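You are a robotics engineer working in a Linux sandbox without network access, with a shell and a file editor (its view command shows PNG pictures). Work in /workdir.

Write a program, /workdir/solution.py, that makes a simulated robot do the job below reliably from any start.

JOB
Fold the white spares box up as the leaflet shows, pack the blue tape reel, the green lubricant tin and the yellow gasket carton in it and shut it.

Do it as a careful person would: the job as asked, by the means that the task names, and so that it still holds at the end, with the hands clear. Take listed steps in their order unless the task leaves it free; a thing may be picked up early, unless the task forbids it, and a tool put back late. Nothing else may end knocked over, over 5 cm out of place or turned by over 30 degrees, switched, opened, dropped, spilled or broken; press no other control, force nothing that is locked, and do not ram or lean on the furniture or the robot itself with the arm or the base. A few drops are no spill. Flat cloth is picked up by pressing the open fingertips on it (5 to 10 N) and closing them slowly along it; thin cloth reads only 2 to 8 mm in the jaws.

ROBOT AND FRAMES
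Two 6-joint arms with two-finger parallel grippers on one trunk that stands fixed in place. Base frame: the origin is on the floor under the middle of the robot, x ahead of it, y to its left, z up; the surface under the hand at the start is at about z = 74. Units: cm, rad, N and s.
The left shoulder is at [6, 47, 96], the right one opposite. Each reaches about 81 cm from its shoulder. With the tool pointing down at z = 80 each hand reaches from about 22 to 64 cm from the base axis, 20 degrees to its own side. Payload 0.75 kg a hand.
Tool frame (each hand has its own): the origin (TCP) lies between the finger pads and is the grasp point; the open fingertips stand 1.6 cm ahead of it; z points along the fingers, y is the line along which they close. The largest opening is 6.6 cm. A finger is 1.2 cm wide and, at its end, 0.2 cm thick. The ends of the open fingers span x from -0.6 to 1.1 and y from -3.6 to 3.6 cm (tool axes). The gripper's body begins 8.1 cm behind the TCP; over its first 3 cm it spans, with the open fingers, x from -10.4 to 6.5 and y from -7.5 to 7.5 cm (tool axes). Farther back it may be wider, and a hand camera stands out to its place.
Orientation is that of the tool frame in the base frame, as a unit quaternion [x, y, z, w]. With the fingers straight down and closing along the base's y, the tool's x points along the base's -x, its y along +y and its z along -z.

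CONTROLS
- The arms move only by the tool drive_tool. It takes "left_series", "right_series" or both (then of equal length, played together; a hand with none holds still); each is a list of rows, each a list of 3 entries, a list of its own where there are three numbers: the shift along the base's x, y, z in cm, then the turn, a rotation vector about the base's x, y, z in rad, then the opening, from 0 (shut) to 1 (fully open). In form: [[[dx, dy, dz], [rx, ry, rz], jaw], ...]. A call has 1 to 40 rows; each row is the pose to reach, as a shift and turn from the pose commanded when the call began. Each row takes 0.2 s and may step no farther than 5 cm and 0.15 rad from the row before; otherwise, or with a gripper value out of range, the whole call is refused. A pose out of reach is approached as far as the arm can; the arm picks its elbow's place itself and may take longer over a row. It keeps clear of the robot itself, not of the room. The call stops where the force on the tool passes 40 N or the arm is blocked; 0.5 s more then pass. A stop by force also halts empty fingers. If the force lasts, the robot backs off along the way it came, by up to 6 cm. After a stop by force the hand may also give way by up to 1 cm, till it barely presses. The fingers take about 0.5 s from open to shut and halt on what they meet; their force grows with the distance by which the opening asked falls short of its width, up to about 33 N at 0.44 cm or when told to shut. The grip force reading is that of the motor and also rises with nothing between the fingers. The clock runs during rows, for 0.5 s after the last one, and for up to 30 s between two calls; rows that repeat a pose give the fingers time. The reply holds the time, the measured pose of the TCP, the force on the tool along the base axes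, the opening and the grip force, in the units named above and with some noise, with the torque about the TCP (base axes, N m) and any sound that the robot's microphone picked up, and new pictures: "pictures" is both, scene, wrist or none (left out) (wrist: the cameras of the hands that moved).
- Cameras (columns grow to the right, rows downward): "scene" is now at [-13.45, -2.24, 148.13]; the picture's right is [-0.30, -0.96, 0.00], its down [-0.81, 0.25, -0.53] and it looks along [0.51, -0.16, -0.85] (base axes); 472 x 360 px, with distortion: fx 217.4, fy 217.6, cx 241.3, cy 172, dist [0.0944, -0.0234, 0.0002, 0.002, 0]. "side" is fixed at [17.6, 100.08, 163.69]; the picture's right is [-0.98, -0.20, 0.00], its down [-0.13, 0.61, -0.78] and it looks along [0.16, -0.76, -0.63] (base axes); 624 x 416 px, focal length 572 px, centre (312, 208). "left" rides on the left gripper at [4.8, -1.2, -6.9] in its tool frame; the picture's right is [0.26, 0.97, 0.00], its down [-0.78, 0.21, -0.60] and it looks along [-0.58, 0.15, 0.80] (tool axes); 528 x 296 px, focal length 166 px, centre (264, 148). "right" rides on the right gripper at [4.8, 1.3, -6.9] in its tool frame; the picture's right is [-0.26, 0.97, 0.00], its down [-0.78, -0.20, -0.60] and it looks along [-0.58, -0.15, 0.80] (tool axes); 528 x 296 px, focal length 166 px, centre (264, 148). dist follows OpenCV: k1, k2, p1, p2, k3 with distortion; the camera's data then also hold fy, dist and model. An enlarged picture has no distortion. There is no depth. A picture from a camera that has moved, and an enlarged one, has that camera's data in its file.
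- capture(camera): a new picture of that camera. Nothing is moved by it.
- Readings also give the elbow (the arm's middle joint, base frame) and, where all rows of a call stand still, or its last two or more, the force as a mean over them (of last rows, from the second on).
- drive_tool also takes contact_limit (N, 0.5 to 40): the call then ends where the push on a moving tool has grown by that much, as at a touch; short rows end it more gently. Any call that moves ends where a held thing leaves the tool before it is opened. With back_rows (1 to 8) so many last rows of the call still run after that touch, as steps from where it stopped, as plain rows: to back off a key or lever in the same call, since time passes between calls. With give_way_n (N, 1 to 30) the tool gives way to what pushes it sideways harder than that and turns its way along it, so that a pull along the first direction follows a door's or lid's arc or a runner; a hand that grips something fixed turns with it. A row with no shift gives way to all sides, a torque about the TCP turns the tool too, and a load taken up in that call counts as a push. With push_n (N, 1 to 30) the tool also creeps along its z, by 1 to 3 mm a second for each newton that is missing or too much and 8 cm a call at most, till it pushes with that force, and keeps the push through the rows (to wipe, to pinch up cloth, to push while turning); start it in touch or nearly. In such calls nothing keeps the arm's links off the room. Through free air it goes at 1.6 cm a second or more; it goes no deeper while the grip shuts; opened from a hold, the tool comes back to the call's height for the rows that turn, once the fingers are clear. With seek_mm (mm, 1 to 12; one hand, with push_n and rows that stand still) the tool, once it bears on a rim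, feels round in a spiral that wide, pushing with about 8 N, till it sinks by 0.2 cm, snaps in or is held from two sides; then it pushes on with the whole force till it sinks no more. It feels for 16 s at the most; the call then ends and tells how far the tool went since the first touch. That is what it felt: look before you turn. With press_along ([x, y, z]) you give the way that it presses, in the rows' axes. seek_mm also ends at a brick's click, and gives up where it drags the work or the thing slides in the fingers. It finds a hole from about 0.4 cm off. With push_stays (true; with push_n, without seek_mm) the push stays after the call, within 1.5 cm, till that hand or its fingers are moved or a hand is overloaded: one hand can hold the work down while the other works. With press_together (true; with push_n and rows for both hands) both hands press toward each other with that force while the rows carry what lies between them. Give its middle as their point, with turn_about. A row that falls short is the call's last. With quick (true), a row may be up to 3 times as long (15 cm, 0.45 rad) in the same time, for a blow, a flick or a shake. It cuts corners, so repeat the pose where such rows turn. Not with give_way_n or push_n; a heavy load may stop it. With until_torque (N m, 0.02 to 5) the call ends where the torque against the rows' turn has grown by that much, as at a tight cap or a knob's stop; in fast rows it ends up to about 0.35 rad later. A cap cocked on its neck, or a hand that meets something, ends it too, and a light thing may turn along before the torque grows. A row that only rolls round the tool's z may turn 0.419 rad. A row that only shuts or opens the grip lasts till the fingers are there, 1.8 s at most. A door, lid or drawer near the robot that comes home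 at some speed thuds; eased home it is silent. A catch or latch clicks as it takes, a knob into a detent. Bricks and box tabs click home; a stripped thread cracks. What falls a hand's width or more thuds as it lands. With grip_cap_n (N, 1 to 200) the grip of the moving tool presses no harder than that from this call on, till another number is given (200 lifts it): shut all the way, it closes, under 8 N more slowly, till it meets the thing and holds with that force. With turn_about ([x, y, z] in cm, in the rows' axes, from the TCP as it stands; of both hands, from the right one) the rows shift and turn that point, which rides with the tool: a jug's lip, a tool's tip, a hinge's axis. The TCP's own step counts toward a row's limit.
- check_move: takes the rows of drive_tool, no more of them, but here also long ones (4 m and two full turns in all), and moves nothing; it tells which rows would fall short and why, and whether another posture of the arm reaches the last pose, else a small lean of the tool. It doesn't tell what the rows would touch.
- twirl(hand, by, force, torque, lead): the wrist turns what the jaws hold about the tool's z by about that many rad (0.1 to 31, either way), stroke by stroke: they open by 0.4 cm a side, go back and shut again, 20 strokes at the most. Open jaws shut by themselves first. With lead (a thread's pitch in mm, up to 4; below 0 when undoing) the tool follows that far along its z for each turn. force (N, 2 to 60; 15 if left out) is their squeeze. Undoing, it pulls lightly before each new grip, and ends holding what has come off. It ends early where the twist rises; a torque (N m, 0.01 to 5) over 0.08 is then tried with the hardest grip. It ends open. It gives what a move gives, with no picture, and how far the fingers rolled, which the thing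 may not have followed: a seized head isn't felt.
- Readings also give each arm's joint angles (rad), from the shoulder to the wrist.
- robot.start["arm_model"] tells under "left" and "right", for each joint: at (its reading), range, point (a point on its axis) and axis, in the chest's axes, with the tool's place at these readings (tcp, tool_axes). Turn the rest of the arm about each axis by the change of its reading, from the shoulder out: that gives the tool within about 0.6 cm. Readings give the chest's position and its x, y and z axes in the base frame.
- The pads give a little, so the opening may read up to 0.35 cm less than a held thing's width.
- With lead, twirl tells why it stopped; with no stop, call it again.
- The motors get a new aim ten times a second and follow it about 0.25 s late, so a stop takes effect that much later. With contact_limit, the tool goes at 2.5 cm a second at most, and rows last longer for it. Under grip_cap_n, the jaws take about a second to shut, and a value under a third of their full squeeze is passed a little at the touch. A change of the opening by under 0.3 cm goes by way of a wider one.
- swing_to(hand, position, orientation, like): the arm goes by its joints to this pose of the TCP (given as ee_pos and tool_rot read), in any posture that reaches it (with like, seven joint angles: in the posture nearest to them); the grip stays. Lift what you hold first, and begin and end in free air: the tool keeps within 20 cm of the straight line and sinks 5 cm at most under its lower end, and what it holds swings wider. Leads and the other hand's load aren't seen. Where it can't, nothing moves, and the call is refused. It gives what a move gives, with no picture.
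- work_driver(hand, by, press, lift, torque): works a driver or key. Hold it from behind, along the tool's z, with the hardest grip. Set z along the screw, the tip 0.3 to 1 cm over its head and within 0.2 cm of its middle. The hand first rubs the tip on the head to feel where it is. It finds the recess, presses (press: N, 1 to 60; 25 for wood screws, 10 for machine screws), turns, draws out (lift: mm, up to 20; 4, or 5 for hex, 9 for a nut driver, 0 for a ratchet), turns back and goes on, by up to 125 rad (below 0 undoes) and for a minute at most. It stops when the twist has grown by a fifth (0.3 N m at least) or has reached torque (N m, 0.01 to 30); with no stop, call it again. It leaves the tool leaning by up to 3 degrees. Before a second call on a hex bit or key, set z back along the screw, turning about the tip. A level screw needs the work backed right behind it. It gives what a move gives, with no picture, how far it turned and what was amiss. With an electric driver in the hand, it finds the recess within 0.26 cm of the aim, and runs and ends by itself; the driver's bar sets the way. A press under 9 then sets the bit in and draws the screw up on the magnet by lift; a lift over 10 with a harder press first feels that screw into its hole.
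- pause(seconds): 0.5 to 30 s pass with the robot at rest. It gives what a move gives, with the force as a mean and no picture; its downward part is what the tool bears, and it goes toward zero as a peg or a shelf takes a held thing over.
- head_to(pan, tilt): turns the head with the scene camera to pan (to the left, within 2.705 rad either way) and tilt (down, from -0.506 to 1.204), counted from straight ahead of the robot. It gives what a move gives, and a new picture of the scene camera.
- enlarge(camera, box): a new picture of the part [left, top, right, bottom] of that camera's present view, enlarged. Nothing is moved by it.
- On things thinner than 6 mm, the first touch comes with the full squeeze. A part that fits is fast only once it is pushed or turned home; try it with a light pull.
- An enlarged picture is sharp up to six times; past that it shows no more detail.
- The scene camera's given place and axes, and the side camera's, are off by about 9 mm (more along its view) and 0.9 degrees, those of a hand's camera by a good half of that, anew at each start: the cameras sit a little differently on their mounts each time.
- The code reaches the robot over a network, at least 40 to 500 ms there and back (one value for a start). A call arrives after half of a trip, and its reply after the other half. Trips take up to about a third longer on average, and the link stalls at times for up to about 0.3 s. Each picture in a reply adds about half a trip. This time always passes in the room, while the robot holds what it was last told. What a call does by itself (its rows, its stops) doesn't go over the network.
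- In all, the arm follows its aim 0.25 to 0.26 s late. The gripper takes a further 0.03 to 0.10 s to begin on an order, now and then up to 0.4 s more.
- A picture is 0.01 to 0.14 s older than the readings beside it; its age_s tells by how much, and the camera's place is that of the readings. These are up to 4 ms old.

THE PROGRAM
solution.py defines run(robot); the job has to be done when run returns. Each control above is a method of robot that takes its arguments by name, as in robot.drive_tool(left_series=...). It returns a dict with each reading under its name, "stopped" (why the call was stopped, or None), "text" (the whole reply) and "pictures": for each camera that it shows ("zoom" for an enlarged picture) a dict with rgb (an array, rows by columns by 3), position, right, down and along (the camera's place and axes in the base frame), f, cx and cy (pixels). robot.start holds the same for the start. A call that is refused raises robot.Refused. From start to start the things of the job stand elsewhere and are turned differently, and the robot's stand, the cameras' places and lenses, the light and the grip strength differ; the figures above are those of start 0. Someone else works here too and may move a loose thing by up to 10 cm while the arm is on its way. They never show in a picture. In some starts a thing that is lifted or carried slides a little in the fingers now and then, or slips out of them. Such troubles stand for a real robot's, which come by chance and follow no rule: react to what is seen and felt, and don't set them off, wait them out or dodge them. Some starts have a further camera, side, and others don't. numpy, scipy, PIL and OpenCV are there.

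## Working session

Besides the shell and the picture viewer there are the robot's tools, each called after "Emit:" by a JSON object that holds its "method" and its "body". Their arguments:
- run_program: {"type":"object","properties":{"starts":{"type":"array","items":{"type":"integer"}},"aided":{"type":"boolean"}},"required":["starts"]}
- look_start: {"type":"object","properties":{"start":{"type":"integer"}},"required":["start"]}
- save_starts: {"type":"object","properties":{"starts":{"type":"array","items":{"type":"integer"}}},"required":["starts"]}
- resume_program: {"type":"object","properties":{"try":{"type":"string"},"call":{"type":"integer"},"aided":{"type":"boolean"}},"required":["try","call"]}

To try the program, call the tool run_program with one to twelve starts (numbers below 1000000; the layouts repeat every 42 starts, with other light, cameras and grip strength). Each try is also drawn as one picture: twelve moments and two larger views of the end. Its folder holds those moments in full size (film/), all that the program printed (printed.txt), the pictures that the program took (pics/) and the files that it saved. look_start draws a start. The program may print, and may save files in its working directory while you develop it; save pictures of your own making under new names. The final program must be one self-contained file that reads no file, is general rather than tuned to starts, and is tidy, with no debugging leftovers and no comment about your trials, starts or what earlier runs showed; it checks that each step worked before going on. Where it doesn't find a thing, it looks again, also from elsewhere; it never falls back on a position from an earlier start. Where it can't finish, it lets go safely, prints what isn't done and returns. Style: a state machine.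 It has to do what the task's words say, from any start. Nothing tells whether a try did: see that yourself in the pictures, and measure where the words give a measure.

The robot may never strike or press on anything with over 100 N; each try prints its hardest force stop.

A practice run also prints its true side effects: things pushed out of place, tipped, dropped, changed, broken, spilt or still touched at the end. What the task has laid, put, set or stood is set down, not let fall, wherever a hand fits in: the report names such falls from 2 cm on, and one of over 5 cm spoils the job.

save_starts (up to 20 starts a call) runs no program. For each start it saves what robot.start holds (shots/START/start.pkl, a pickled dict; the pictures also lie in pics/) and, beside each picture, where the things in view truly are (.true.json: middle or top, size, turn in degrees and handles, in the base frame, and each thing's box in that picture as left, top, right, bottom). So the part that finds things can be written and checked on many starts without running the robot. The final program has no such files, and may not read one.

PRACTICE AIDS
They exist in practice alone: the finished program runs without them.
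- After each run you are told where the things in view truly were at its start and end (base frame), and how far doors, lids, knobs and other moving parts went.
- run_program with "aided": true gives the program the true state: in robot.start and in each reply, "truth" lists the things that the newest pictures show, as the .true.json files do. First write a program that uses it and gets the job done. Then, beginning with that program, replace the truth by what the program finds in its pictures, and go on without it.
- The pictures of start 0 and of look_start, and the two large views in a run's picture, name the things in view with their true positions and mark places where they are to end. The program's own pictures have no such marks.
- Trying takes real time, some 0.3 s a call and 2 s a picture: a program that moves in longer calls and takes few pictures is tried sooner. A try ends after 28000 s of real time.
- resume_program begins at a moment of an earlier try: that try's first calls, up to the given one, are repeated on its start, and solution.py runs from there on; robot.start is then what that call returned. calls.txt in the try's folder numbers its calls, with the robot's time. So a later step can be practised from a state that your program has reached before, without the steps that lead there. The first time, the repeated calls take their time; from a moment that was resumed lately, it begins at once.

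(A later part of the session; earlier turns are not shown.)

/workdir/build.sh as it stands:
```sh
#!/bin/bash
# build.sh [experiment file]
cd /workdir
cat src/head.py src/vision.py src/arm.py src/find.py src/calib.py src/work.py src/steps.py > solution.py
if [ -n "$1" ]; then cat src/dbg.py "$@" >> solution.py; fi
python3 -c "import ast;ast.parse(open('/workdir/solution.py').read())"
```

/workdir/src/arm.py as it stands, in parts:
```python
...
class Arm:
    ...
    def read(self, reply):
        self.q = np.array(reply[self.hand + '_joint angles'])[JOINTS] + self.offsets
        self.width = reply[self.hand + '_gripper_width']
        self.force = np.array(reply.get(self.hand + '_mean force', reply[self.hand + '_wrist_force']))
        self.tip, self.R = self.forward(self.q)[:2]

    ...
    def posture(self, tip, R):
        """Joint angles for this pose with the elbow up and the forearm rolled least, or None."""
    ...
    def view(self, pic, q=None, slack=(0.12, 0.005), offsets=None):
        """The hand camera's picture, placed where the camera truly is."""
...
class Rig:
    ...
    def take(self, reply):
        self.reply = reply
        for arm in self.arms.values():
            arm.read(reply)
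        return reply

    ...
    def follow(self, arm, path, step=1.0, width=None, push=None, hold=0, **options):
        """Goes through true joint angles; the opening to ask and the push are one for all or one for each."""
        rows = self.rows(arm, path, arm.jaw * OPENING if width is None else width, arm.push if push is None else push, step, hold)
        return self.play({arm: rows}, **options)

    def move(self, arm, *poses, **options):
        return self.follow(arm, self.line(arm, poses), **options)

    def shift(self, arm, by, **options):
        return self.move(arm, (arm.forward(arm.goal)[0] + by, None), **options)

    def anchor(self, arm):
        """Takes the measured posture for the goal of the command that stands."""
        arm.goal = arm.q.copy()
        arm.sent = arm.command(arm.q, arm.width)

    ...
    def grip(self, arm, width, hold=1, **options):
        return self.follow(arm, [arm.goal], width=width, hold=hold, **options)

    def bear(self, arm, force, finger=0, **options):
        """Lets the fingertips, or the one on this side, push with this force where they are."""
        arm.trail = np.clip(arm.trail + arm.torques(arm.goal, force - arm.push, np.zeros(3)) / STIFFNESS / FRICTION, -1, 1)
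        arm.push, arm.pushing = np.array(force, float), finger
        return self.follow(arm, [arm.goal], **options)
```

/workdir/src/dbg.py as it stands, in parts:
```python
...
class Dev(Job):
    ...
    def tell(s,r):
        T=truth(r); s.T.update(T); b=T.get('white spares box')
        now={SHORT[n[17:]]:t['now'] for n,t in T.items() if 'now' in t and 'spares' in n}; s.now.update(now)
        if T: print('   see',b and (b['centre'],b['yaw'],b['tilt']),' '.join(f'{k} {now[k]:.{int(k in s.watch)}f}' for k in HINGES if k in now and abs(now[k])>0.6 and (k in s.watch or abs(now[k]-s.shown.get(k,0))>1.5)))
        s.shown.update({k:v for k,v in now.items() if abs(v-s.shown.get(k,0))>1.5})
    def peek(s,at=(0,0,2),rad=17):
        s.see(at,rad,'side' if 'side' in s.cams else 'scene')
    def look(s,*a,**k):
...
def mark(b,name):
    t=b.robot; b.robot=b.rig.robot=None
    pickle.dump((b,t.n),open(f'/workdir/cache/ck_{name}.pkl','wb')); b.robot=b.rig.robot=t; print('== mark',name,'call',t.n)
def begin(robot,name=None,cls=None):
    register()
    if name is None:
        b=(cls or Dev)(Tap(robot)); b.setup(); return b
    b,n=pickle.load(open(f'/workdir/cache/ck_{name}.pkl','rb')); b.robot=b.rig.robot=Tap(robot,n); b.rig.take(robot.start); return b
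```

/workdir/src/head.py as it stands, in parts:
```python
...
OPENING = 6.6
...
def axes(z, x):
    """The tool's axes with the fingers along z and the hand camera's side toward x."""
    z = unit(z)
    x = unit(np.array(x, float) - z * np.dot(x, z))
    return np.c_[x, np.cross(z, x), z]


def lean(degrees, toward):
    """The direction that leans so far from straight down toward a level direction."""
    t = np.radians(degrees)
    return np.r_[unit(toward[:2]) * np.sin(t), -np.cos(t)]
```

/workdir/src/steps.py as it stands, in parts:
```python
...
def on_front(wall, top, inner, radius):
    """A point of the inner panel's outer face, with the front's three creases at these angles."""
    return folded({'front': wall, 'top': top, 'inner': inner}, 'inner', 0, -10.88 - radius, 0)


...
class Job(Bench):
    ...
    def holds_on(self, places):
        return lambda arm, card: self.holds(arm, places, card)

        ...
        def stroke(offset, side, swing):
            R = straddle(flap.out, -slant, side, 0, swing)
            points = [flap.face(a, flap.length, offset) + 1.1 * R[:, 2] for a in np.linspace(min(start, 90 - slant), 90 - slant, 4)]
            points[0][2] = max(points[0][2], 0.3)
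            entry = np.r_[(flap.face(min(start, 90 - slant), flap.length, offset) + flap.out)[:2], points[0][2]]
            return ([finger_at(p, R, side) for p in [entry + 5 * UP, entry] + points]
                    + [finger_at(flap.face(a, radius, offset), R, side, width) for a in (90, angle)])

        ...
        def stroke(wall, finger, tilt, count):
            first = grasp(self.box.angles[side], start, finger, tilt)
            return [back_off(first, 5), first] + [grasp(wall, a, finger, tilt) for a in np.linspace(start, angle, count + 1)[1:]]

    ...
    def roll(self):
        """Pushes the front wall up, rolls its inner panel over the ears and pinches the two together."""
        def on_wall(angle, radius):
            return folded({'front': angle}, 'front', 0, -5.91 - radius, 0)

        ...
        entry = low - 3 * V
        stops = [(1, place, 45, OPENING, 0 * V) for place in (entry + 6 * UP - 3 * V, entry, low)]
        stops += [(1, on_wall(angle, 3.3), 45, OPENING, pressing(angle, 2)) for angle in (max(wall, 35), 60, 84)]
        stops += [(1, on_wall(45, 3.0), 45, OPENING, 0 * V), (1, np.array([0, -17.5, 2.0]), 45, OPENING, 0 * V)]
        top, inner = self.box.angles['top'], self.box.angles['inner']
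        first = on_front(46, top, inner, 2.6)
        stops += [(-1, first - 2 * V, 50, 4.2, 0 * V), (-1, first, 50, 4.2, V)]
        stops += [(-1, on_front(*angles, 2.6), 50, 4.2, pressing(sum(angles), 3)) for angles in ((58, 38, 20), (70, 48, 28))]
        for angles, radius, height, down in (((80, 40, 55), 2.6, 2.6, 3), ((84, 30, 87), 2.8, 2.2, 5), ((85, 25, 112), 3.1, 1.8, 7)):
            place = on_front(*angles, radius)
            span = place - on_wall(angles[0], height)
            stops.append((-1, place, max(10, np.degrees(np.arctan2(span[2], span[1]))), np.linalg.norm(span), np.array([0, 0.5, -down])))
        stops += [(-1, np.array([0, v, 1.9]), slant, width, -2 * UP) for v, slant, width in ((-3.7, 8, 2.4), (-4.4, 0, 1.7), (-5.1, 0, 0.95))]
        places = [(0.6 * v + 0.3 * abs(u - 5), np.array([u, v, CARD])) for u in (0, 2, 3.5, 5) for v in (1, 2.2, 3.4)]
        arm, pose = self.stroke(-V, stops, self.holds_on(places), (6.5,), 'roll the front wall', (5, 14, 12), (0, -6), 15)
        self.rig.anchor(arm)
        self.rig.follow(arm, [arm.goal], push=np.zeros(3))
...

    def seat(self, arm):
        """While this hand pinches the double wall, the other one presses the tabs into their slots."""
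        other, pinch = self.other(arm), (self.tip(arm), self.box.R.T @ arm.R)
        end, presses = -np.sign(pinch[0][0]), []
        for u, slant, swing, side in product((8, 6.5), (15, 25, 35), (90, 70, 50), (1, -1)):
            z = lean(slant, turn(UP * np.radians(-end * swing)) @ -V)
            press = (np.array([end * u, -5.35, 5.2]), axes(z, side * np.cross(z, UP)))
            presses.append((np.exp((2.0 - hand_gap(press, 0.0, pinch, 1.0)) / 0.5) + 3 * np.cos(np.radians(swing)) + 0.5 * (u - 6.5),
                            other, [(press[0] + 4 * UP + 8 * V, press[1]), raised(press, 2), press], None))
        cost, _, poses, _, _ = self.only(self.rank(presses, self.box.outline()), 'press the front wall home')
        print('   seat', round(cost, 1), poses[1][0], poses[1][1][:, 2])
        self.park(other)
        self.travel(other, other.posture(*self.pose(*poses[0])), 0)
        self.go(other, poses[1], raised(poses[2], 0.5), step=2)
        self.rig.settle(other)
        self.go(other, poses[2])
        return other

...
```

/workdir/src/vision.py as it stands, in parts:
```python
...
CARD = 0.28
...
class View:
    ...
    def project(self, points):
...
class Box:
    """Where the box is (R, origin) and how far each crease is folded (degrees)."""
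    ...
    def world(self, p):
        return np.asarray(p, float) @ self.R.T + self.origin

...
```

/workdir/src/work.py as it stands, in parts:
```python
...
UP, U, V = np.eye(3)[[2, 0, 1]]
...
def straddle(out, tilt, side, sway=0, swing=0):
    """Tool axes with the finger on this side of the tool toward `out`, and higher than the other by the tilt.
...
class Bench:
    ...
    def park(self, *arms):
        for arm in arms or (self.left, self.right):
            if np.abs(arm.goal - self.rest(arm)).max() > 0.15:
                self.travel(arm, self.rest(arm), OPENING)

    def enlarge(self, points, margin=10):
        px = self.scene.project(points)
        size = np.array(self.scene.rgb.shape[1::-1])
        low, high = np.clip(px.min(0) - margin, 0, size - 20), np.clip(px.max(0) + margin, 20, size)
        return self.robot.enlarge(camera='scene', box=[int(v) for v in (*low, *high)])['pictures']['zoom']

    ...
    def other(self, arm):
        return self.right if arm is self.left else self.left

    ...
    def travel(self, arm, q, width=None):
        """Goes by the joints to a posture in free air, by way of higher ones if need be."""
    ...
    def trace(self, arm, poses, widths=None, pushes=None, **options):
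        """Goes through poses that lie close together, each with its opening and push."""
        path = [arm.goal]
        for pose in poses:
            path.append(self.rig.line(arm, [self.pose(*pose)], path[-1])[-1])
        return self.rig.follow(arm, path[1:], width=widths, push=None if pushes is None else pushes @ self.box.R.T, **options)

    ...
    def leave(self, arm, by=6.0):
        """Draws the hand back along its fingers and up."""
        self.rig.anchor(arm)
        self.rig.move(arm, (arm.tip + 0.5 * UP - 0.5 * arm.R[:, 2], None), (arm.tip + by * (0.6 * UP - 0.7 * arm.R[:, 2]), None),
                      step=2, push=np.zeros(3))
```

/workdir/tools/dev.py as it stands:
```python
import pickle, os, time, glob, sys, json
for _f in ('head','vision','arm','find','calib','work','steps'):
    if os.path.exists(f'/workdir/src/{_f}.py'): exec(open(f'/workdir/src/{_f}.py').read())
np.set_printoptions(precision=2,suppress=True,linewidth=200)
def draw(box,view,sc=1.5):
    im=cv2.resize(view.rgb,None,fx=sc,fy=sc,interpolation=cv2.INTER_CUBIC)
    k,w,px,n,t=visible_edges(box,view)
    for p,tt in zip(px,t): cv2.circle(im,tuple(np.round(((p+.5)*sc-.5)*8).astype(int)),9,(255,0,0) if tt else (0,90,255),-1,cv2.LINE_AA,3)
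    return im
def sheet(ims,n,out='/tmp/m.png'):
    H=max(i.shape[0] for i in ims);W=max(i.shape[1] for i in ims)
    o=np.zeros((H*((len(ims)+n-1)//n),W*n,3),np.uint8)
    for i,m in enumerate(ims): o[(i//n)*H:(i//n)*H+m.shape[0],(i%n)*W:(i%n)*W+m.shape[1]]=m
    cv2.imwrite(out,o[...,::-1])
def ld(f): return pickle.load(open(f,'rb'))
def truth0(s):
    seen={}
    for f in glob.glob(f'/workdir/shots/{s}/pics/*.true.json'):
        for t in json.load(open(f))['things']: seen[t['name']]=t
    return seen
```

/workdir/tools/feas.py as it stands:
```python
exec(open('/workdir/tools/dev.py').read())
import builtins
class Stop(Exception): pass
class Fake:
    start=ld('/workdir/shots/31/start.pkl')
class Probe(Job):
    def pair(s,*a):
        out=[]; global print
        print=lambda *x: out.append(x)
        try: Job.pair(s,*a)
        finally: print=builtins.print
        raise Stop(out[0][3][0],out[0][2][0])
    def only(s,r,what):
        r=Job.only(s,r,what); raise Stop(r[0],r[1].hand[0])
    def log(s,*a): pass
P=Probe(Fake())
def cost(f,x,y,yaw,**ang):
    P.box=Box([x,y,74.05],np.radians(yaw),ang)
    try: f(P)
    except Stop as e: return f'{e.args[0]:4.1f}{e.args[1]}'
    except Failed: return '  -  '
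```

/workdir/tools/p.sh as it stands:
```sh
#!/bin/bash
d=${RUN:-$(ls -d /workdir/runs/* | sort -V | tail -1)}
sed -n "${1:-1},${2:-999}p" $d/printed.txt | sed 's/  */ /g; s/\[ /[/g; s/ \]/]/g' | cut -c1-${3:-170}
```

Emit:
{"method": "resume_program", "body": {"try": "061_start31", "call": 324, "aided": true}}

```text
start 31: the program ran to its end; ended at 751 s after 22 calls; force stops 0; side effects: none; picture: runs/063_start31/film.png
truly, at the start (base frame, cm): white spares box middle [33.6, -0.5, 74.1], turned -74.0 degrees; blue tape reel middle [49.9, -18.2, 74.8], turned -95.0 degrees; white spares box inside top [33.7, -0.5, 74.3], turned -74.0 degrees; green lubricant tin middle [34.8, -20.5, 74.9], turned -124.0 degrees; yellow gasket carton middle [58.3, -18.8, 74.9], turned 120.0 degrees; black diffuser middle [36.1, -34.2, 75.2], turned -90.0 degrees; black diffuser middle [27.3, -34.2, 75.2], turned -90.0 degrees; black diffuser middle [44.9, -34.2, 75.2], turned -90.0 degrees; white spares box back wall middle [41.3, 1.8, 74.1], turned to -0.0 degrees (shut 90.0, open 0.0); white spares box left side middle [30.4, 10.3, 74.1], turned to 0.0 degrees (shut 90.0, open 0.0); white spares box left back ear middle [38.1, 12.6, 74.1], turned to 0.0 degrees (shut 90.0, open 0.0); cream impeller middle [36.1, -43.0, 75.0], turned -73.0 degrees; white spares box front wall middle [25.8, -2.8, 74.1], turned to -0.0 degrees (shut 90.0, open 0.0); white spares box left front ear middle [22.4, 8.0, 74.1], turned to -0.0 degrees (shut 90.0, open 0.0); white spares box wall top middle [23.4, -3.5, 74.1], turned to -0.0 degrees (shut 90.0, open 0.0); cream impeller middle [27.3, -43.0, 75.0], turned -90.0 degrees
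truly, at the end (base frame, cm): white spares box middle [32.8, 4.4, 74.1], turned 1.0 degrees; blue tape reel middle [49.9, -18.2, 74.8], turned -95.0 degrees; white spares box inside top [32.8, 4.5, 74.3], turned 1.0 degrees; green lubricant tin middle [34.8, -20.5, 74.9], turned -124.0 degrees; yellow gasket carton middle [58.3, -18.8, 74.9], turned 120.0 degrees; white spares box left side middle [23.6, 4.2, 76.3], turned to 88.0 degrees (shut 90.0, open 0.0); white spares box left back ear middle [25.8, 10.5, 76.4], turned to 74.0 degrees (shut 90.0, open 0.0); white spares box inner wall middle [33.0, -2.2, 79.0], turned to 74.0 degrees (shut 90.0, open 0.0); white spares box left front ear middle [26.4, -1.4, 76.4], turned to 88.4 degrees (shut 90.0, open 0.0); white spares box wall top middle [33.0, -4.2, 77.9], turned to 33.8 degrees (shut 90.0, open 0.0); white spares box right side middle [42.0, 4.6, 76.3], turned to 88.3 degrees (shut 90.0, open 0.0); white spares box front wall middle [33.0, -2.9, 75.9], turned to 52.3 degrees (shut 90.0, open 0.0); white spares box back wall middle [32.7, 12.5, 74.2], turned to 0.0 degrees (shut 90.0, open 0.0); white spares box right back ear middle [39.5, 10.3, 76.4], turned to 85.9 degrees (shut 90.0, open 0.0); white spares box left lid wing middle [22.2, 20.0, 74.2], turned to 0.1 degrees (shut 90.0, open 0.0); white spares box lid middle [32.5, 20.0, 74.2], turned to 0.1 degrees (shut 90.0, open 0.0)
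truly, parts that move: white spares box back wall turns from 90 (shut) to 0 (open) degrees: -0 at the start, -0.4 to -0 on the way, 0 at the end; white spares box left side turns from 90 (shut) to 0 (open) degrees: 0 at the start, 0 to 88 on the way, 88 at the end; white spares box left back ear turns from 90 (shut) to 0 (open) degrees: 0 at the start, 0 to 74 on the way, 74 at the end; white spares box front wall turns from 90 (shut) to 0 (open) degrees: -0 at the start, -0 to 90.6 on the way, 52.3 at the end; white spares box left front ear turns from 90 (shut) to 0 (open) degrees: -0 at the start, -0 to 90 on the way, 88.4 at the end; white spares box wall top turns from 90 (shut) to 0 (open) degrees: -0 at the start, -0 to 61 on the way, 33.8 at the end; white spares box right side turns from 90 (shut) to 0 (open) degrees: 87.7 at the start, 87.7 to 88.3 on the way, 88.3 at the end; white spares box inner wall turns from 90 (shut) to 0 (open) degrees: 127.4 at the start, 74 to 127.4 on the way, 74 at the end
   seat 3.2 [-8.   -5.35  7.2 ] [ 0.26 -0.   -0.97]
== mark seat call 331
 l [-8.09 -5.41  5.18] goal [-8.   -5.35  5.2 ] F [1. 1. 3.] w 0.0 ff 17.8
 r [ 6.56 -6.29  2.12] [ 6.59 -5.47  2.13] goal [ 6.72 -5.93  1.98] F [ 2.  1. -3.] w 0.82 ff 23.1
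   see ([32.8, 4.6, 74.6], 1.0, 2) sideR 88 sideL 88 earBR 86 earBL 74 front 90.6 top 58.4 inner 120.9
 l [-8.07 -5.51  4.96] goal [-8.   -5.34  4.5 ] F [-0.  1.  9.] w 0.0 ff 18.1
 r [ 6.67 -6.27  2.11] [ 6.69 -5.43  2.13] goal [ 6.72 -5.93  1.98] F [ 4.  5. -3.] w 0.84 ff 11.8
   see ([32.9, 4.6, 74.5], 1.0, 2) front 90.6 top 59.6 inner 119.7
 l [-8.08 -5.52  4.91] goal [-8.07 -5.51  4.91] F [ 2.  0. 17.] w 0.0 ff 18.5
 r [ 6.69 -6.24  2.23] [ 6.71 -5.4   2.25] goal [ 6.72 -5.93  1.98] F [ 4.  4. -3.] w 0.84 ff 12.0
   see ([32.9, 4.6, 74.5], 2.0, 2) front 90.6 top 60.1 inner 119.3
 l [-8.1  -5.55  4.99] goal [-8.08 -5.52  4.86] F [ 3.  2. 24.] w 0.0 ff 17.4
 r [ 6.61 -6.26  2.17] [ 6.63 -5.41  2.19] goal [ 6.72 -5.93  1.98] F [ 3.  3. -2.] w 0.85 ff 12.7
   see ([32.8, 4.6, 74.5], 2.0, 2) front 90.6 top 60.5 inner 118.9
   SOUND 340 left hand out of reach, approached as far as the arm can: row 1 (row 1: the arm would meet the robot's body; short by 0.8 cm and 0.017 rad)
 l [-8.16 -5.55  4.96] goal [-8.1  -5.55  4.94] F [ 3.  2. 30.] w 0.0 ff 17.6
 r [ 6.61 -6.26  2.17] [ 6.63 -5.41  2.19] goal [ 6.72 -5.93  1.98] F [ 4.  4. -2.] w 0.85 ff 11.5
   see ([32.8, 4.6, 74.5], 2.0, 2) front 90.5 top 61.0 inner 118.5
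 l [-7.58  1.22  7.75] goal [-7.88  1.44  7.96] F [ 2. -6. -2.] w 0.0 ff 17.9
 r [ 6.59 -6.25  2.17] [ 6.61 -5.4   2.19] goal [ 6.72 -5.93  1.98] F [ 3.  4. -2.] w 0.85 ff 12.4
   see ([32.8, 4.6, 74.5], 1.0, 2) earFL 90 front 90.6 top 60.4 inner 119.0
   see ([32.8, 4.4, 74.1], 1.0, 0) earFL 88 front 52.3 top 33.8 inner 74.0
== mark front call 346
```

```bash
cd /workdir; for r in 050 052 058 059; do echo == $r; RUN=runs/${r}_start31 tools/p.sh | tail -n 16 | cut -c1-150; done
```

```text
== 050
[-7.1 6.8] [-6.8 6.9] [-9.5 3.6] [-4. -5. 3.] see ([33.2, 3.2, 74.1], 2.0, 0) front 69 top 26 inner 21
[-5. 6.3] [-5.1 6.4] [-7.8 3.1] [-2. -5. 6.] see ([33.2, 3.2, 74.1], 2.0, 0) front 78 top 36 inner 29
[-3.6 5.2] [-3.5 5.3] [-6.4 2.7] [-3. -4. 7.] see ([33.2, 3.2, 74.1], 2.0, 0) sideL 80 earFR 90 earFL 97 front 91 top 46 inner 36
[-3.1 3.9] [-3.4 3.6] [-6.5 2.1] [-5. -5. 6.] see ([33.2, 3.2, 74.1], 2.0, 0) sideL 88 earFL 94 front 91 top 82 inner 35
[-3.3 2.7] [-3.3 2.8] [-6.2 2.] [-5. -6. 5.] see ([33.2, 3.2, 74.1], 2.0, 0) sideL 90 earFL 92 front 90 top 95 inner 34
[-3.3 2.7] [-3.3 2.8] [-6.2 2.] [-3. -5. 6.] see ([33.2, 3.2, 74.1], 2.0, 0) front 90 top 96 inner 34
[-3.9 1.8] [-3.7 2.4] [-6.1 2.] [-5. -8. 8.] see ([33.2, 3.2, 74.1], 2.0, 0) front 90 top 98 inner 44
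== mark pinch call 316
 r [0.2 -6.1 1.96] [0.23 -4.32 2.26] goal [0.14 -4.91 2.2] F [-2. -6. 12.] w 1.8 ff 21.6
 see ([33.2, 3.2, 74.1], 2.0, 0) sideR 90 front 90 top 98 inner 58
 r [0.14 -6.1 1.97] [0.17 -4.32 2.27] goal [0.21 -5.21 2.31] F [-3. -7. -1.] w 1.8 ff 21.9
 see ([33.2, 3.2, 74.1], 2.0, 0) front 90 top 98 inner 58
 r [0.18 -6.04 2.02] [0.22 -4.27 2.32] goal [0.16 -5.21 2.32] F [-3. -7. -3.] w 1.8 ff 21.9
 see ([33.2, 3.2, 74.2], 2.0, 0) earFL 90 front 90 top 98 inner 58
 r [0.13 -6.09 2.05] [0.16 -4.31 2.35] goal [0.2 -5.16 2.37] F [-3. -7. -4.] w 1.8 ff 20.8
 see ([33.2, 3.2, 74.2], 2.0, 0) front 89 top 98 inner 59
== 052
 r [0.13 -6.2 1.97] [0.12 -3.4 1.98] goal [-0. -4.95 2.1] F [-4. -5. 6.] w 2.8 ff 0.9
 see ([33.1, 3.2, 74.1], 3.0, 0) sideR 90 sideL 90 earBR 86 earBL 74 earFL 90 front 90 top 98 inner 44
 r [0.06 -6.74 1.99] [0.05 -3.58 1.52] goal [-0. -4.94 1.82] F [-4. -7. 6.] w 3.19 ff 2.8
 see ([33.1, 2.8, 74.1], 2.0, 0) front 90 top 98 inner 47
 r [0.04 -6.18 1.93] [0.05 -3.95 1.62] goal [-0. -5.19 1.64] F [7. 7. 2.] w 2.25 ff 18.4
 see ([33.2, 3.3, 74.1], 1.0, 0) front 90 top 95 inner 61
 r [-0.01 -6.15 1.91] [-0.02 -4.22 1.8] goal [-0. -5.4 1.53] F [4. 6. 4.] w 1.93 ff 20.8
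 see ([33.1, 3.3, 74.1], 1.0, 0) front 89 top 93 inner 67
 r [0.04 -6.09 1.87] [0.03 -4.36 1.87] goal [-0. -5.58 1.4] F [3. 5. 8.] w 1.73 ff 17.0
 see ([33.1, 3.3, 74.1], 1.0, 0) front 88 top 87 inner 75
 r [0.05 -6.09 1.82] [0.04 -4.37 1.83] goal [-0. -5.58 1.2] F [-3. -1. 26.] w 1.72 ff 16.7
 see ([33.1, 3.3, 74.1], 1.0, 0) front 88 top 87 inner 76
 r [-0.47 -7.97 0.39] [-0.43 -4.82 0.32] goal [-0. -5.5 2.2] F [5. 8. 0.] w 3.16 ff 6.7
 see ([32.9, 1.4, 74.2], 0.0, 0) front 87 top 85 inner 62
 see ([33.5, 1.2, 81.3], 0.0, 1) front 87 top 84 inner 62
== mark front call 334
== 058
 r [1.81 -6.34 2.41] [1.8 -2.67 2.63] goal [1.5 -4.45 2.2] F [-7. -6. 5.] w 3.68 ff 0.6
 see ([33.1, 3.4, 74.1], 3.0, 0) earFL 89 front 87.6 top 96.9 inner 31.5
 r [1.87 -6.8 0.3] [1.89 -2.66 0.26] goal [1.5 -4.25 0.5] F [-6. -9. 7.] w 4.14 ff 1.4
 see ([33.3, 2.8, 74.1], 2.0, 0) front 85.7 top 91.1 inner 29.1
 r [1.77 -6.61 0.37] [1.79 -2.67 0.37] goal [1.5 -4.76 0.5] F [8. 8. -0.] w 3.94 ff 18.7
 see ([33.2, 2.9, 74.2], 2.0, 1) front 84.7 top 87.9 inner 34.5
 r [1.25 -6.97 0.36] [1.23 -3.09 0.38] goal [1.49 -5.26 0.5] F [7. 9. -1.] w 3.88 ff 22.0
 see ([32.7, 2.5, 74.2], 2.0, 1) front 84.3 top 86.6 inner 36.5
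 r [1.13 -7.39 0.35] [1.11 -3.54 0.35] goal [1.5 -5.58 0.5] F [6. 9. -1.] w 3.85 ff 21.7
 see ([32.5, 2.1, 74.2], 2.0, 0) front 84.1 top 85.8 inner 37.6
 r [1.29 -7.74 0.37] [1.25 -3.88 0.32] goal [1.5 -5.58 0.3] F [-7. -5. 11.] w 3.86 ff 21.3
 see ([32.6, 1.8, 74.1], 2.0, 0) front 84.1 top 85.4 inner 38.4
 r [1.46 -8.84 0.83] [1.51 -2.25 0.85] goal [1.5 -5.6 0.8] F [-0. -1. -2.] w 6.59 ff 0.1
 see ([32.9, 2.9, 74.2], 3.0, 0) front 53.6 top 55.8 inner 17.4
 see ([33.0, 3.1, 74.1], 3.0, 0) front 50.8 top 55.8 inner 17.4
== mark front call 332
== 059
 STOP 319 stopped in row 4 (right hand): the held thing left the tool; the commanded pose is now the measured one
 r [1.58 -6.15 1.42] [1.57 -3.3 2.01] goal [1.57 -4.72 1.71] F [2. 4. 0.] w 2.91 ff 6.4
 see ([33.1, 3.5, 74.2], 2.0, 0) front 88.1 top 97.3 inner 47.8
 STOP 321 stopped in row 4 (right hand): the held thing left the tool; the commanded pose is now the measured one
 r [1.26 -6.27 0.99] [1.24 -3.65 1.38] goal [1.25 -4.96 1.18] F [-0. 0. -1.] w 2.65 ff 3.3
 see ([32.8, 3.2, 74.2], 2.0, 0) front 88.3 top 97.2 inner 54.2
 r [1.88 -6.23 1.] [1.88 -3.99 1.05] goal [1.5 -5.15 0.5] F [-2. -6. 5.] w 2.24 ff 22.3
 see ([33.3, 3.2, 74.1], 3.0, 0) front 88.5 top 97.0 inner 60.9
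 r [1.92 -6.21 1.05] [1.93 -3.97 1.08] goal [1.5 -5.63 0.51] F [4. 5. 11.] w 2.24 ff 23.1
 see ([33.3, 3.2, 74.1], 3.0, 0) front 88.5 top 96.9 inner 61.1
 r [1.93 -6.27 0.99] [1.94 -4.11 1.04] goal [1.5 -5.63 0.31] F [4. 4. 23.] w 2.17 ff 21.1
 see ([33.3, 3.2, 74.1], 3.0, 0) front 88.5 top 93.7 inner 65.8
 r [1.64 -9.75 0.43] [1.6 -3.21 0.28] goal [1.5 -5.6 0.81] F [4. -0. 13.] w 6.54 ff 0.1
 see ([33.2, 2.9, 74.1], 2.0, 0) front 86.4 top 84.6 inner 54.4
 see ([32.9, 2.4, 74.1], 1.0, 0) front 51.2 top 56.9 inner 34.4
== mark front call 332
```

```bash
cd /workdir; python3 - <<'E'
s=open('src/steps.py').read()
a=s.index("        for angles, radius, height, down in (((80, 40, 55)"); b=s.index("    def seat(self, arm)")
new='''        for angles, radius, height, down in (((80, 60, 35), 2.6, 2.6, 3), ((84, 85, 35), 2.8, 2.2, 4), ((87, 95, 48), 3.2, 1.8, 5)):
            place = on_front(*angles, radius)
            span = place - on_wall(angles[0], height)
            stops.append((-1, place, max(10, np.degrees(np.arctan2(span[2], span[1]))), np.linalg.norm(span), np.array([0, 0.5, -down])))
        stops += [(-1, np.array([0, v, w]), slant, width, -down * UP) for v, w, slant, width, down in
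                  ((-3.4, 1.45, 0, 2.65, 3), (-3.5, 1.2, -18, 3.5, 3), (-5.1, 1.6, -18, 1.9, 6))]
        places = [(0.6 * v + 0.3 * abs(u + 3), np.array([u, v, CARD])) for u in (-3, -1.5, 0) for v in (1, 2.2, 3.4)]
        arm, pose = self.stroke(-V, stops, self.holds_on(places), (-3,), 'roll the front wall', (5, 14, 12), (0, -6, 6), 15)
        self.rig.anchor(arm)
        self.rig.follow(arm, [arm.goal], push=np.zeros(3))
        self.leave(self.other(arm), 10)
        self.park(self.other(arm))
        for stop in stops[15:17]:
            self.rig.anchor(arm)
            self.trace(arm, [pose(stop)], stop[3], stop[4], hold=1); self.log(arm); self.peek((0, -6, 3), 12)
        return arm, pose, stops[17]

'''
open('src/steps.py','w').write(s[:a]+new+s[b:])
E
cat > /tmp/t.py <<'E'
exec(open('/workdir/tools/feas.py').read())
class Q(Probe):
    def pair(s,*a):
        Job.pair(s,*a); raise Stop
q=Q(Fake()); q.box=Box([33.2,3.2,74.05],np.radians(2),dict(sideL=85,sideR=85,earFL=85,earFR=85,earBL=85,earBR=85,front=22,top=25,inner=15))
try: q.roll()
except Stop: pass
E
python3 /tmp/t.py
cat > /tmp/e.py <<'E'
def run(robot):
    b=begin(robot,'cr2'); rig=b.rig; L,Rr=b.left,b.right; robot=b.robot
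    for a in (L,Rr): rig.anchor(a)
    b.watch=('front','top','inner')
    b.look()
    arm,pose,stop=b.roll(); mark(b,'pinch2')
    pk=lambda: (b.log(arm), b.peek((0,-6,3),12))
    b.bear(arm,-6*UP); pk()
    rig.grip(arm,0,hold=4,grip_cap_n=200); pk()
    for i in range(3):
        rig.take(robot.pause(seconds=1.5)); pk()
    rig.anchor(arm); rig.follow(arm,[arm.goal],push=np.zeros(3),width=OPENING,hold=2)
    b.leave(arm); b.look(); mark(b,'front')
E
./build.sh /tmp/e.py
```

```text
   pair roll the front wall right [10.7  3.   7.1  2.3] [-3 -1 -6] hold [-1.5   3.4   0.43] [-0.18 -0.64 -0.74] 1.0
```

Emit:
{"method": "resume_program", "body": {"try": "050_start31", "call": 274, "aided": true}}

```text
start 31: the program ran to its end; ended at 743 s after 59 calls; force stops 0; side effects: none; picture: runs/064_start31/film.png
truly, at the start (base frame, cm): white spares box middle [33.6, -0.5, 74.1], turned -74.0 degrees; blue tape reel middle [49.9, -18.2, 74.8], turned -95.0 degrees; white spares box inside top [33.7, -0.5, 74.3], turned -74.0 degrees; green lubricant tin middle [34.8, -20.5, 74.9], turned -124.0 degrees; yellow gasket carton middle [58.3, -18.8, 74.9], turned 120.0 degrees; black diffuser middle [36.1, -34.2, 75.2], turned -90.0 degrees; black diffuser middle [27.3, -34.2, 75.2], turned -90.0 degrees; black diffuser middle [44.9, -34.2, 75.2], turned -90.0 degrees; white spares box back wall middle [41.3, 1.8, 74.1], turned to -0.0 degrees (shut 90.0, open 0.0); white spares box left side middle [30.4, 10.3, 74.1], turned to 0.0 degrees (shut 90.0, open 0.0); white spares box left back ear middle [38.1, 12.6, 74.1], turned to 0.0 degrees (shut 90.0, open 0.0); cream impeller middle [36.1, -43.0, 75.0], turned -73.0 degrees; white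 spares box front wall middle [25.8, -2.8, 74.1], turned to -0.0 degrees (shut 90.0, open 0.0); white spares box left front ear middle [22.4, 8.0, 74.1], turned to -0.0 degrees (shut 90.0, open 0.0); white spares box wall top middle [23.4, -3.5, 74.1], turned to -0.0 degrees (shut 90.0, open 0.0); cream impeller middle [27.3, -43.0, 75.0], turned -90.0 degrees
truly, at the end (base frame, cm): white spares box middle [33.4, 4.2, 74.1], turned 2.0 degrees; blue tape reel middle [49.9, -18.2, 74.8], turned -95.0 degrees; white spares box inside top [33.4, 4.4, 74.3], turned 2.0 degrees; green lubricant tin middle [34.8, -20.5, 74.9], turned -124.0 degrees; yellow gasket carton middle [58.3, -18.8, 74.9], turned 120.0 degrees; white spares box inner wall middle [33.6, -2.0, 78.5], turned to 63.8 degrees (shut 90.0, open 0.0); white spares box wall top middle [33.6, -4.2, 77.9], turned to 56.5 degrees (shut 90.0, open 0.0); white spares box left front ear middle [27.1, -1.6, 76.3], turned to 89.1 degrees (shut 90.0, open 0.0); white spares box front wall middle [33.6, -3.0, 75.9], turned to 52.4 degrees (shut 90.0, open 0.0); white spares box left side middle [24.2, 3.9, 76.3], turned to 90.5 degrees (shut 90.0, open 0.0); white spares box right front ear middle [40.0, -1.2, 76.3], turned to 89.1 degrees (shut 90.0, open 0.0); white spares box left back ear middle [26.4, 10.2, 76.3], turned to 74.1 degrees (shut 90.0, open 0.0); white spares box right side middle [42.5, 4.5, 76.3], turned to 90.4 degrees (shut 90.0, open 0.0); white spares box right back ear middle [39.9, 10.1, 76.3], turned to 86.0 degrees (shut 90.0, open 0.0); white spares box back wall middle [33.1, 12.3, 74.2], turned to 0.1 degrees (shut 90.0, open 0.0); white spares box lid middle [32.9, 19.8, 74.2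], turned to -0.1 degrees (shut 90.0, open 0.0)
truly, parts that move: white spares box back wall turns from 90 (shut) to 0 (open) degrees: -0 at the start, -0 to 1.3 on the way, 0.1 at the end; white spares box left side turns from 90 (shut) to 0 (open) degrees: 0 at the start, 0 to 90.5 on the way, 90.5 at the end; white spares box left back ear turns from 90 (shut) to 0 (open) degrees: 0 at the start, 0 to 74.1 on the way, 74.1 at the end; white spares box front wall turns from 90 (shut) to 0 (open) degrees: -0 at the start, -0 to 90.7 on the way, 52.4 at the end; white spares box left front ear turns from 90 (shut) to 0 (open) degrees: -0 at the start, -0 to 97.2 on the way, 89.1 at the end; white spares box wall top turns from 90 (shut) to 0 (open) degrees: -0 at the start, -0 to 98.2 on the way, 56.5 at the end; white spares box inner wall turns from 90 (shut) to 0 (open) degrees: 17.2 at the start, 14.1 to 110.1 on the way, 63.8 at the end; white spares box right front ear turns from 90 (shut) to 0 (open) degrees: 84.5 at the start, 84.5 to 93.4 on the way, 89.1 at the end
1], 2.0, 0) earFR 90 earFL 92 front 89.8 top 19.1 inner 17.1
[-8.1  2.2] [-3.1  7.8] [-7.6  3.1] [1. 0. 2.]   see ([33.2, 3.2, 74.1], 2.0, 0) front 66.6 top 19.1 inner 17.1
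[-17.5   2. ] [-12.6   6.7] [-17.3   2.1] [ 3.  3. -4.]   see ([33.2, 3.2, 74.1], 2.0, 0) front 33.2 top 15.4 inner 14.1
[-11.7   6.4] [-11.9   6.2] [-14.6   2.9] [-2. -4.  3.]   see ([33.2, 3.2, 74.1], 2.0, 0) front 35.5 top 15.5 inner 14.2
[-9.7  6.4] [-9.4  6.6] [-12.1   3.3] [-3. -4.  3.]   see ([33.2, 3.2, 74.1], 2.0, 0) front 52.2 top 19.6 inner 16.5
[-7.1  6.8] [-7.   6.9] [-9.7  3.6] [-3. -4.  3.]   see ([33.2, 3.2, 74.1], 2.0, 0) front 70.3 top 22.8 inner 18.5
[-5.   6.3] [-5.   6.4] [-7.8  3.1] [-2. -4.  6.]   see ([33.2, 3.2, 74.1], 2.0, 0) front 82.3 top 32.4 inner 25.1
[-3.6  5.2] [-3.7  5.3] [-6.6  2.7] [-3. -5.  8.]   see ([33.2, 3.2, 74.1], 2.0, 0) sideL 80 earFR 91 earFL 97 front 90.7 top 46.6 inner 34.0
[-3.1  3.5] [-3.1  3.3] [-6.3  2.1] [-6. -5.  6.]   see ([33.2, 3.2, 74.1], 2.0, 0) sideL 88 earFR 93 earFL 93 front 89.8 top 82.1 inner 36.6
[-3.3  2.1] [-3.4  2.1] [-6.3  1.6] [-5. -8.  8.]   see ([33.2, 3.2, 74.1], 2.0, 0) sideR 90 sideL 90 front 90.1 top 97.9 inner 40.8
 r [-2.62 -6.18  1.64] [-2.61 -3.46  1.65] goal [-3.   -4.73  1.45] F [-4. -5.  5.] w 2.72 ff 2.0
   see ([33.4, 3.4, 74.1], 3.0, 0) earFR 90 earFL 90 front 90.0 top 98.2 inner 49.0
 r [-2.87 -7.1   2.01] [-2.85 -3.54  0.87] goal [-3.   -5.17  1.74] F [ -6. -10.   4.] w 3.74 ff 4.9
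   see ([33.3, 2.9, 74.1], 3.0, 0) front 90.4 top 97.1 inner 51.9
== mark pinch2 call 320
 r [-2.79 -7.1   2.02] [-2.77 -3.59  0.88] goal [-3.   -5.17  1.74] F [ -7. -11.   9.] w 3.69 ff 5.7
   see ([33.3, 2.9, 74.1], 3.0, 0) front 90.6 top 97.2 inner 52.0
 r [-2.84 -6.56  1.82] [-2.83 -3.89  0.97] goal [-3.   -5.17  1.74] F [-1. -4. 10.] w 2.8 ff 19.0
   see ([33.4, 3.4, 74.1], 2.0, 0) earFR 93 earFL 93 front 90.7 top 86.7 inner 72.8
 r [-2.76 -5.78  1.67] [-2.74 -4.44  1.25] goal [-3.   -5.17  1.74] F [ 1. -0. 10.] w 1.41 ff 21.5
   see ([33.4, 4.1, 74.1], 2.0, 0) earFR 90 earFL 90 front 90.6 top 70.0 inner 110.1
 r [-2.76 -5.78  1.67] [-2.74 -4.44  1.25] goal [-3.   -5.17  1.74] F [2. 2. 9.] w 1.41 ff 21.7
   see ([33.4, 4.2, 74.1], 2.0, 0) front 90.6 top 70.0 inner 110.1
 r [-2.76 -5.81  1.62] [-2.75 -4.44  1.19] goal [-3.   -5.17  1.74] F [2. 1. 9.] w 1.43 ff 21.9
   see ([33.4, 4.2, 74.1], 2.0, 0) front 90.6 top 70.0 inner 110.1
   see ([33.4, 4.2, 74.1], 2.0, 0) front 52.4 top 56.5 inner 63.8
== mark front call 333
```

```bash
cd /workdir; ls runs/064_start31/pics | tail -8; python3 - <<'E'
import cv2,glob
f=sorted(glob.glob('/workdir/runs/064_start31/pics/*zoom*.png'))
im=cv2.imread(f[-3]); print(im.shape)
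cv2.imwrite('/tmp/m.png',cv2.resize(im,None,fx=1.6,fy=1.6,interpolation=cv2.INTER_CUBIC))
E
```

```text
376_zoom.json
376_zoom.png
378_zoom.json
378_zoom.png
380_zoom.json
380_zoom.png
383_zoom.json
383_zoom.png
(416, 624, 3)
```

View /tmp/m.png

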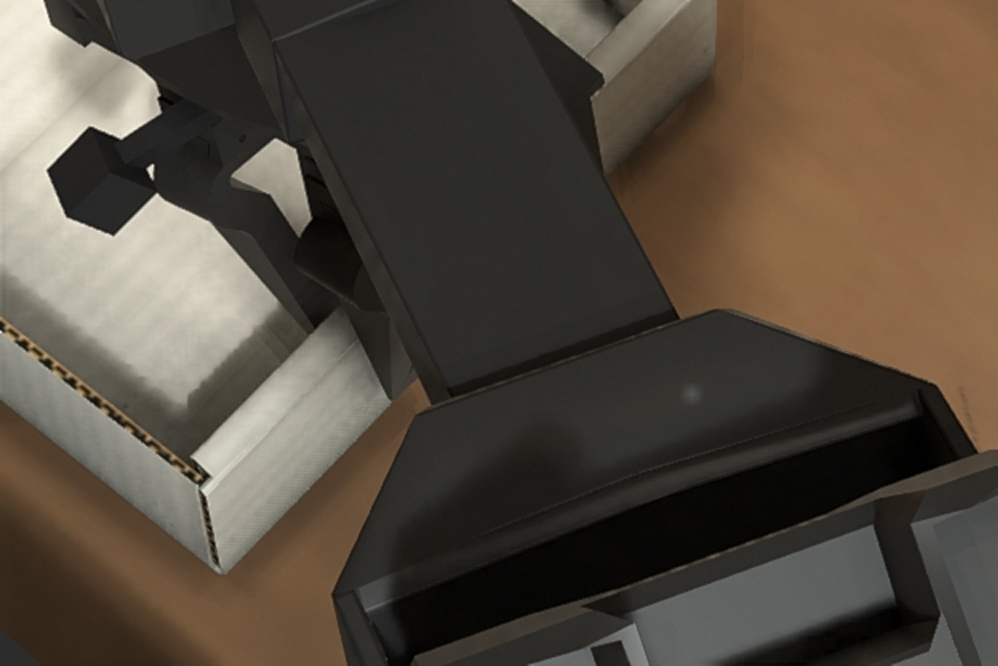

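```bash
cd /workdir; cat > /tmp/e.py <<'E'
def run(robot):
    b=begin(robot,'pinch2'); rig=b.rig; L,Rr=b.left,b.right; robot=b.robot
    for a in (L,Rr): rig.anchor(a)
    b.watch=('front','top','inner'); arm=Rr
    b.travel(L,L.posture(*b.pose(np.array([7,7,6.5]),axes(lean(40,-V-0.25*U),V))),OPENING)
    def pk():
        b.log(arm)
        v=L.view(robot.capture(camera='left')['pictures']['left']); q=v.project(b.box.world([5,-5.2,1.0])); print(q,end='')
        r=robot.enlarge(camera='left',box=[int(q[0]-44),int(q[1]-25),int(q[0]+44),int(q[1]+25)]); b.tell(r)
    b.bear(arm,-6*UP); pk()
    rig.grip(arm,0,hold=4,grip_cap_n=200); rig.take(robot.pause(seconds=2)); pk(); mark(b,'pinch3')
    rig.anchor(arm); b.bear(arm,-15*UP,hold=2); pk()
    rig.grip(arm,0,hold=3,grip_cap_n=14); pk()
    rig.grip(arm,0,hold=3,grip_cap_n=9); pk()
    rig.anchor(arm); rig.move(arm,(arm.tip+0.4*UP,b.box.R@straddle(-V,0,int(np.sign(-(b.box.R.T@arm.R)[1,1])),0)),push=-3*UP,hold=2); pk()
    rig.grip(arm,0,hold=3,grip_cap_n=200); pk()
    rig.anchor(arm); rig.shift(arm,-0.3*UP,push=-22*UP,hold=2); pk()
    rig.grip(arm,0,hold=3,grip_cap_n=12); pk()
    rig.anchor(arm); rig.follow(arm,[arm.goal],push=np.zeros(3),width=OPENING,hold=2); pk()
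E
./build.sh /tmp/e.py
```

```text
(no output)
```

Emit:
{"method": "resume_program", "body": {"try": "064_start31", "call": 320, "aided": true}}

```text
start 31: the program ran to its end; ended at 760 s after 32 calls; force stops 0; side effects: none; picture: runs/065_start31/film.png
truly, at the start (base frame, cm): white spares box middle [33.6, -0.5, 74.1], turned -74.0 degrees; blue tape reel middle [49.9, -18.2, 74.8], turned -95.0 degrees; white spares box inside top [33.7, -0.5, 74.3], turned -74.0 degrees; green lubricant tin middle [34.8, -20.5, 74.9], turned -124.0 degrees; yellow gasket carton middle [58.3, -18.8, 74.9], turned 120.0 degrees; black diffuser middle [36.1, -34.2, 75.2], turned -90.0 degrees; black diffuser middle [27.3, -34.2, 75.2], turned -90.0 degrees; black diffuser middle [44.9, -34.2, 75.2], turned -90.0 degrees; white spares box back wall middle [41.3, 1.8, 74.1], turned to -0.0 degrees (shut 90.0, open 0.0); white spares box left side middle [30.4, 10.3, 74.1], turned to 0.0 degrees (shut 90.0, open 0.0); white spares box left back ear middle [38.1, 12.6, 74.1], turned to 0.0 degrees (shut 90.0, open 0.0); cream impeller middle [36.1, -43.0, 75.0], turned -73.0 degrees; white spares box front wall middle [25.8, -2.8, 74.1], turned to -0.0 degrees (shut 90.0, open 0.0); white spares box left front ear middle [22.4, 8.0, 74.1], turned to -0.0 degrees (shut 90.0, open 0.0); white spares box wall top middle [23.4, -3.5, 74.1], turned to -0.0 degrees (shut 90.0, open 0.0); cream impeller middle [27.3, -43.0, 75.0], turned -90.0 degrees
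truly, at the end (base frame, cm): white spares box middle [33.1, 5.0, 74.1], turned 2.0 degrees; blue tape reel middle [49.9, -18.2, 74.8], turned -95.0 degrees; white spares box inside top [33.1, 5.2, 74.3], turned 2.0 degrees; green lubricant tin middle [34.8, -20.5, 74.9], turned -124.0 degrees; yellow gasket carton middle [58.3, -18.8, 74.9], turned 120.0 degrees; white spares box front wall middle [33.3, -0.9, 76.3], turned to 89.4 degrees (shut 90.0, open 0.0); white spares box inner wall middle [33.3, -0.2, 76.5], turned to 98.8 degrees (shut 90.0, open 0.0); white spares box left front ear middle [26.9, -0.8, 76.3], turned to 89.6 degrees (shut 90.0, open 0.0); white spares box wall top middle [33.3, -0.6, 78.5], turned to 80.1 degrees (shut 90.0, open 0.0); white spares box right back ear middle [39.6, 11.0, 76.3], turned to 85.9 degrees (shut 90.0, open 0.0); white spares box right side middle [42.3, 5.3, 76.3], turned to 90.3 degrees (shut 90.0, open 0.0); white spares box right front ear middle [39.7, -0.4, 76.3], turned to 89.6 degrees (shut 90.0, open 0.0); white spares box left side middle [24.0, 4.7, 76.3], turned to 90.6 degrees (shut 90.0, open 0.0); white spares box back wall middle [32.9, 13.1, 74.2], turned to 0.1 degrees (shut 90.0, open 0.0); white spares box right lid wing middle [42.8, 21.2, 74.2], turned to 0.1 degrees (shut 90.0, open 0.0); white spares box lid middle [32.6, 20.6, 74.2], turned to -0.1 degrees (shut 90.0, open 0.0)
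truly, parts that move: white spares box back wall turns from 90 (shut) to 0 (open) degrees: -0 at the start, -0 to 1.3 on the way, 0.1 at the end; white spares box left side turns from 90 (shut) to 0 (open) degrees: 0 at the start, 0 to 90.6 on the way, 90.6 at the end; white spares box left back ear turns from 90 (shut) to 0 (open) degrees: 0 at the start, 0 to 74.1 on the way, 74.1 at the end; white spares box front wall turns from 90 (shut) to 0 (open) degrees: -0 at the start, -0 to 90.7 on the way, 89.4 at the end; white spares box left front ear turns from 90 (shut) to 0 (open) degrees: -0 at the start, -0 to 97.1 on the way, 89.6 at the end; white spares box wall top turns from 90 (shut) to 0 (open) degrees: -0 at the start, -0 to 98.2 on the way, 80.1 at the end; white spares box inner wall turns from 90 (shut) to 0 (open) degrees: 17.2 at the start, 14.1 to 110.8 on the way, 98.8 at the end; white spares box right front ear turns from 90 (shut) to 0 (open) degrees: 84.5 at the start, 84.5 to 90.7 on the way, 89.6 at the end
 r [-2.87 -6.98  1.98] [-2.86 -3.58  0.86] goal [-2.84 -5.45  1.42] F [ -5. -11.   9.] w 3.57 ff 3.1
[247.56 119.77]   see ([33.3, 3.0, 74.1], 2.0, 0) sideR 90 sideL 90 earBR 86 earBL 74 earFR 90 earFL 90 front 90.6 top 97.4 inner 53.5
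 r [-2.82 -5.6   1.78] [-2.81 -4.27  1.37] goal [-2.84 -5.45  1.42] F [-1. -4.  9.] w 1.39 ff 22.7
[247.46 119.52]   see ([33.3, 4.3, 74.1], 2.0, 0) front 90.6 top 69.2 inner 110.8
== mark pinch3 call 328
 r [-2.83 -5.57  1.77] [-2.82 -4.23  1.37] goal [-2.82 -4.93  1.57] F [ 2.  1. 20.] w 1.4 ff 22.9
[247.42 119.47]   see ([33.3, 4.3, 74.1], 2.0, 0) front 90.6 top 69.2 inner 110.8
 r [-2.8  -5.65  1.68] [-2.78 -4.28  1.25] goal [-2.82 -4.93  1.57] F [-1. -5. 19.] w 1.44 ff 14.2
[247.39 119.37]   see ([33.3, 4.3, 74.1], 2.0, 0) front 90.6 top 74.7 inner 105.6
   SOUND 335 heard: click, click
 r [-2.8  -5.58  1.65] [-2.79 -4.2   1.24] goal [-2.82 -4.93  1.57] F [ 2.  2. 18.] w 1.44 ff 9.7
[247.45 119.29]   see ([33.3, 4.4, 74.1], 2.0, 0) front 90.6 top 80.3 inner 100.2
 r [-3.09 -5.86  1.4 ] [-3.1  -4.96  1.38] goal [-2.8  -4.89  1.84] F [ 4.  8. -3.] w 0.9 ff 8.9
[247.47 119.3 ]   see ([33.0, 3.6, 74.2], 2.0, 0) front 89.6 top 80.3 inner 100.2
 r [-3.09 -5.82  1.4 ] [-3.1  -4.99  1.38] goal [-2.8  -4.89  1.84] F [ 3.  6. -3.] w 0.83 ff 22.7
[247.5  119.27]   see ([33.0, 3.6, 74.2], 2.0, 0) front 89.6 top 80.3 inner 100.2
 r [-3.19 -5.98  1.22] [-3.19 -5.15  1.2 ] goal [-3.1  -5.41  1.09] F [ 2.  4. 21.] w 0.83 ff 23.7
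[247.55 119.34]   see ([32.9, 3.5, 74.1], 2.0, 0) front 90.4 top 80.3 inner 100.3
 r [-3.19 -6.    1.12] [-3.19 -5.12  1.1 ] goal [-3.1  -5.41  1.09] F [ 0.  2. 19.] w 0.88 ff 12.0
[247.55 119.39]   see ([32.9, 3.5, 74.1], 2.0, 0) front 90.0 top 80.4 inner 100.2
 r [-3.09 -9.33  0.7 ] [-3.1  -2.77  0.42] goal [-3.19 -5.56  1.11] F [-2. -3. -1.] w 6.57 ff 0.0
[247.57 119.37]   see ([33.1, 5.0, 74.1], 2.0, 0) front 89.4 top 80.1 inner 98.8
```

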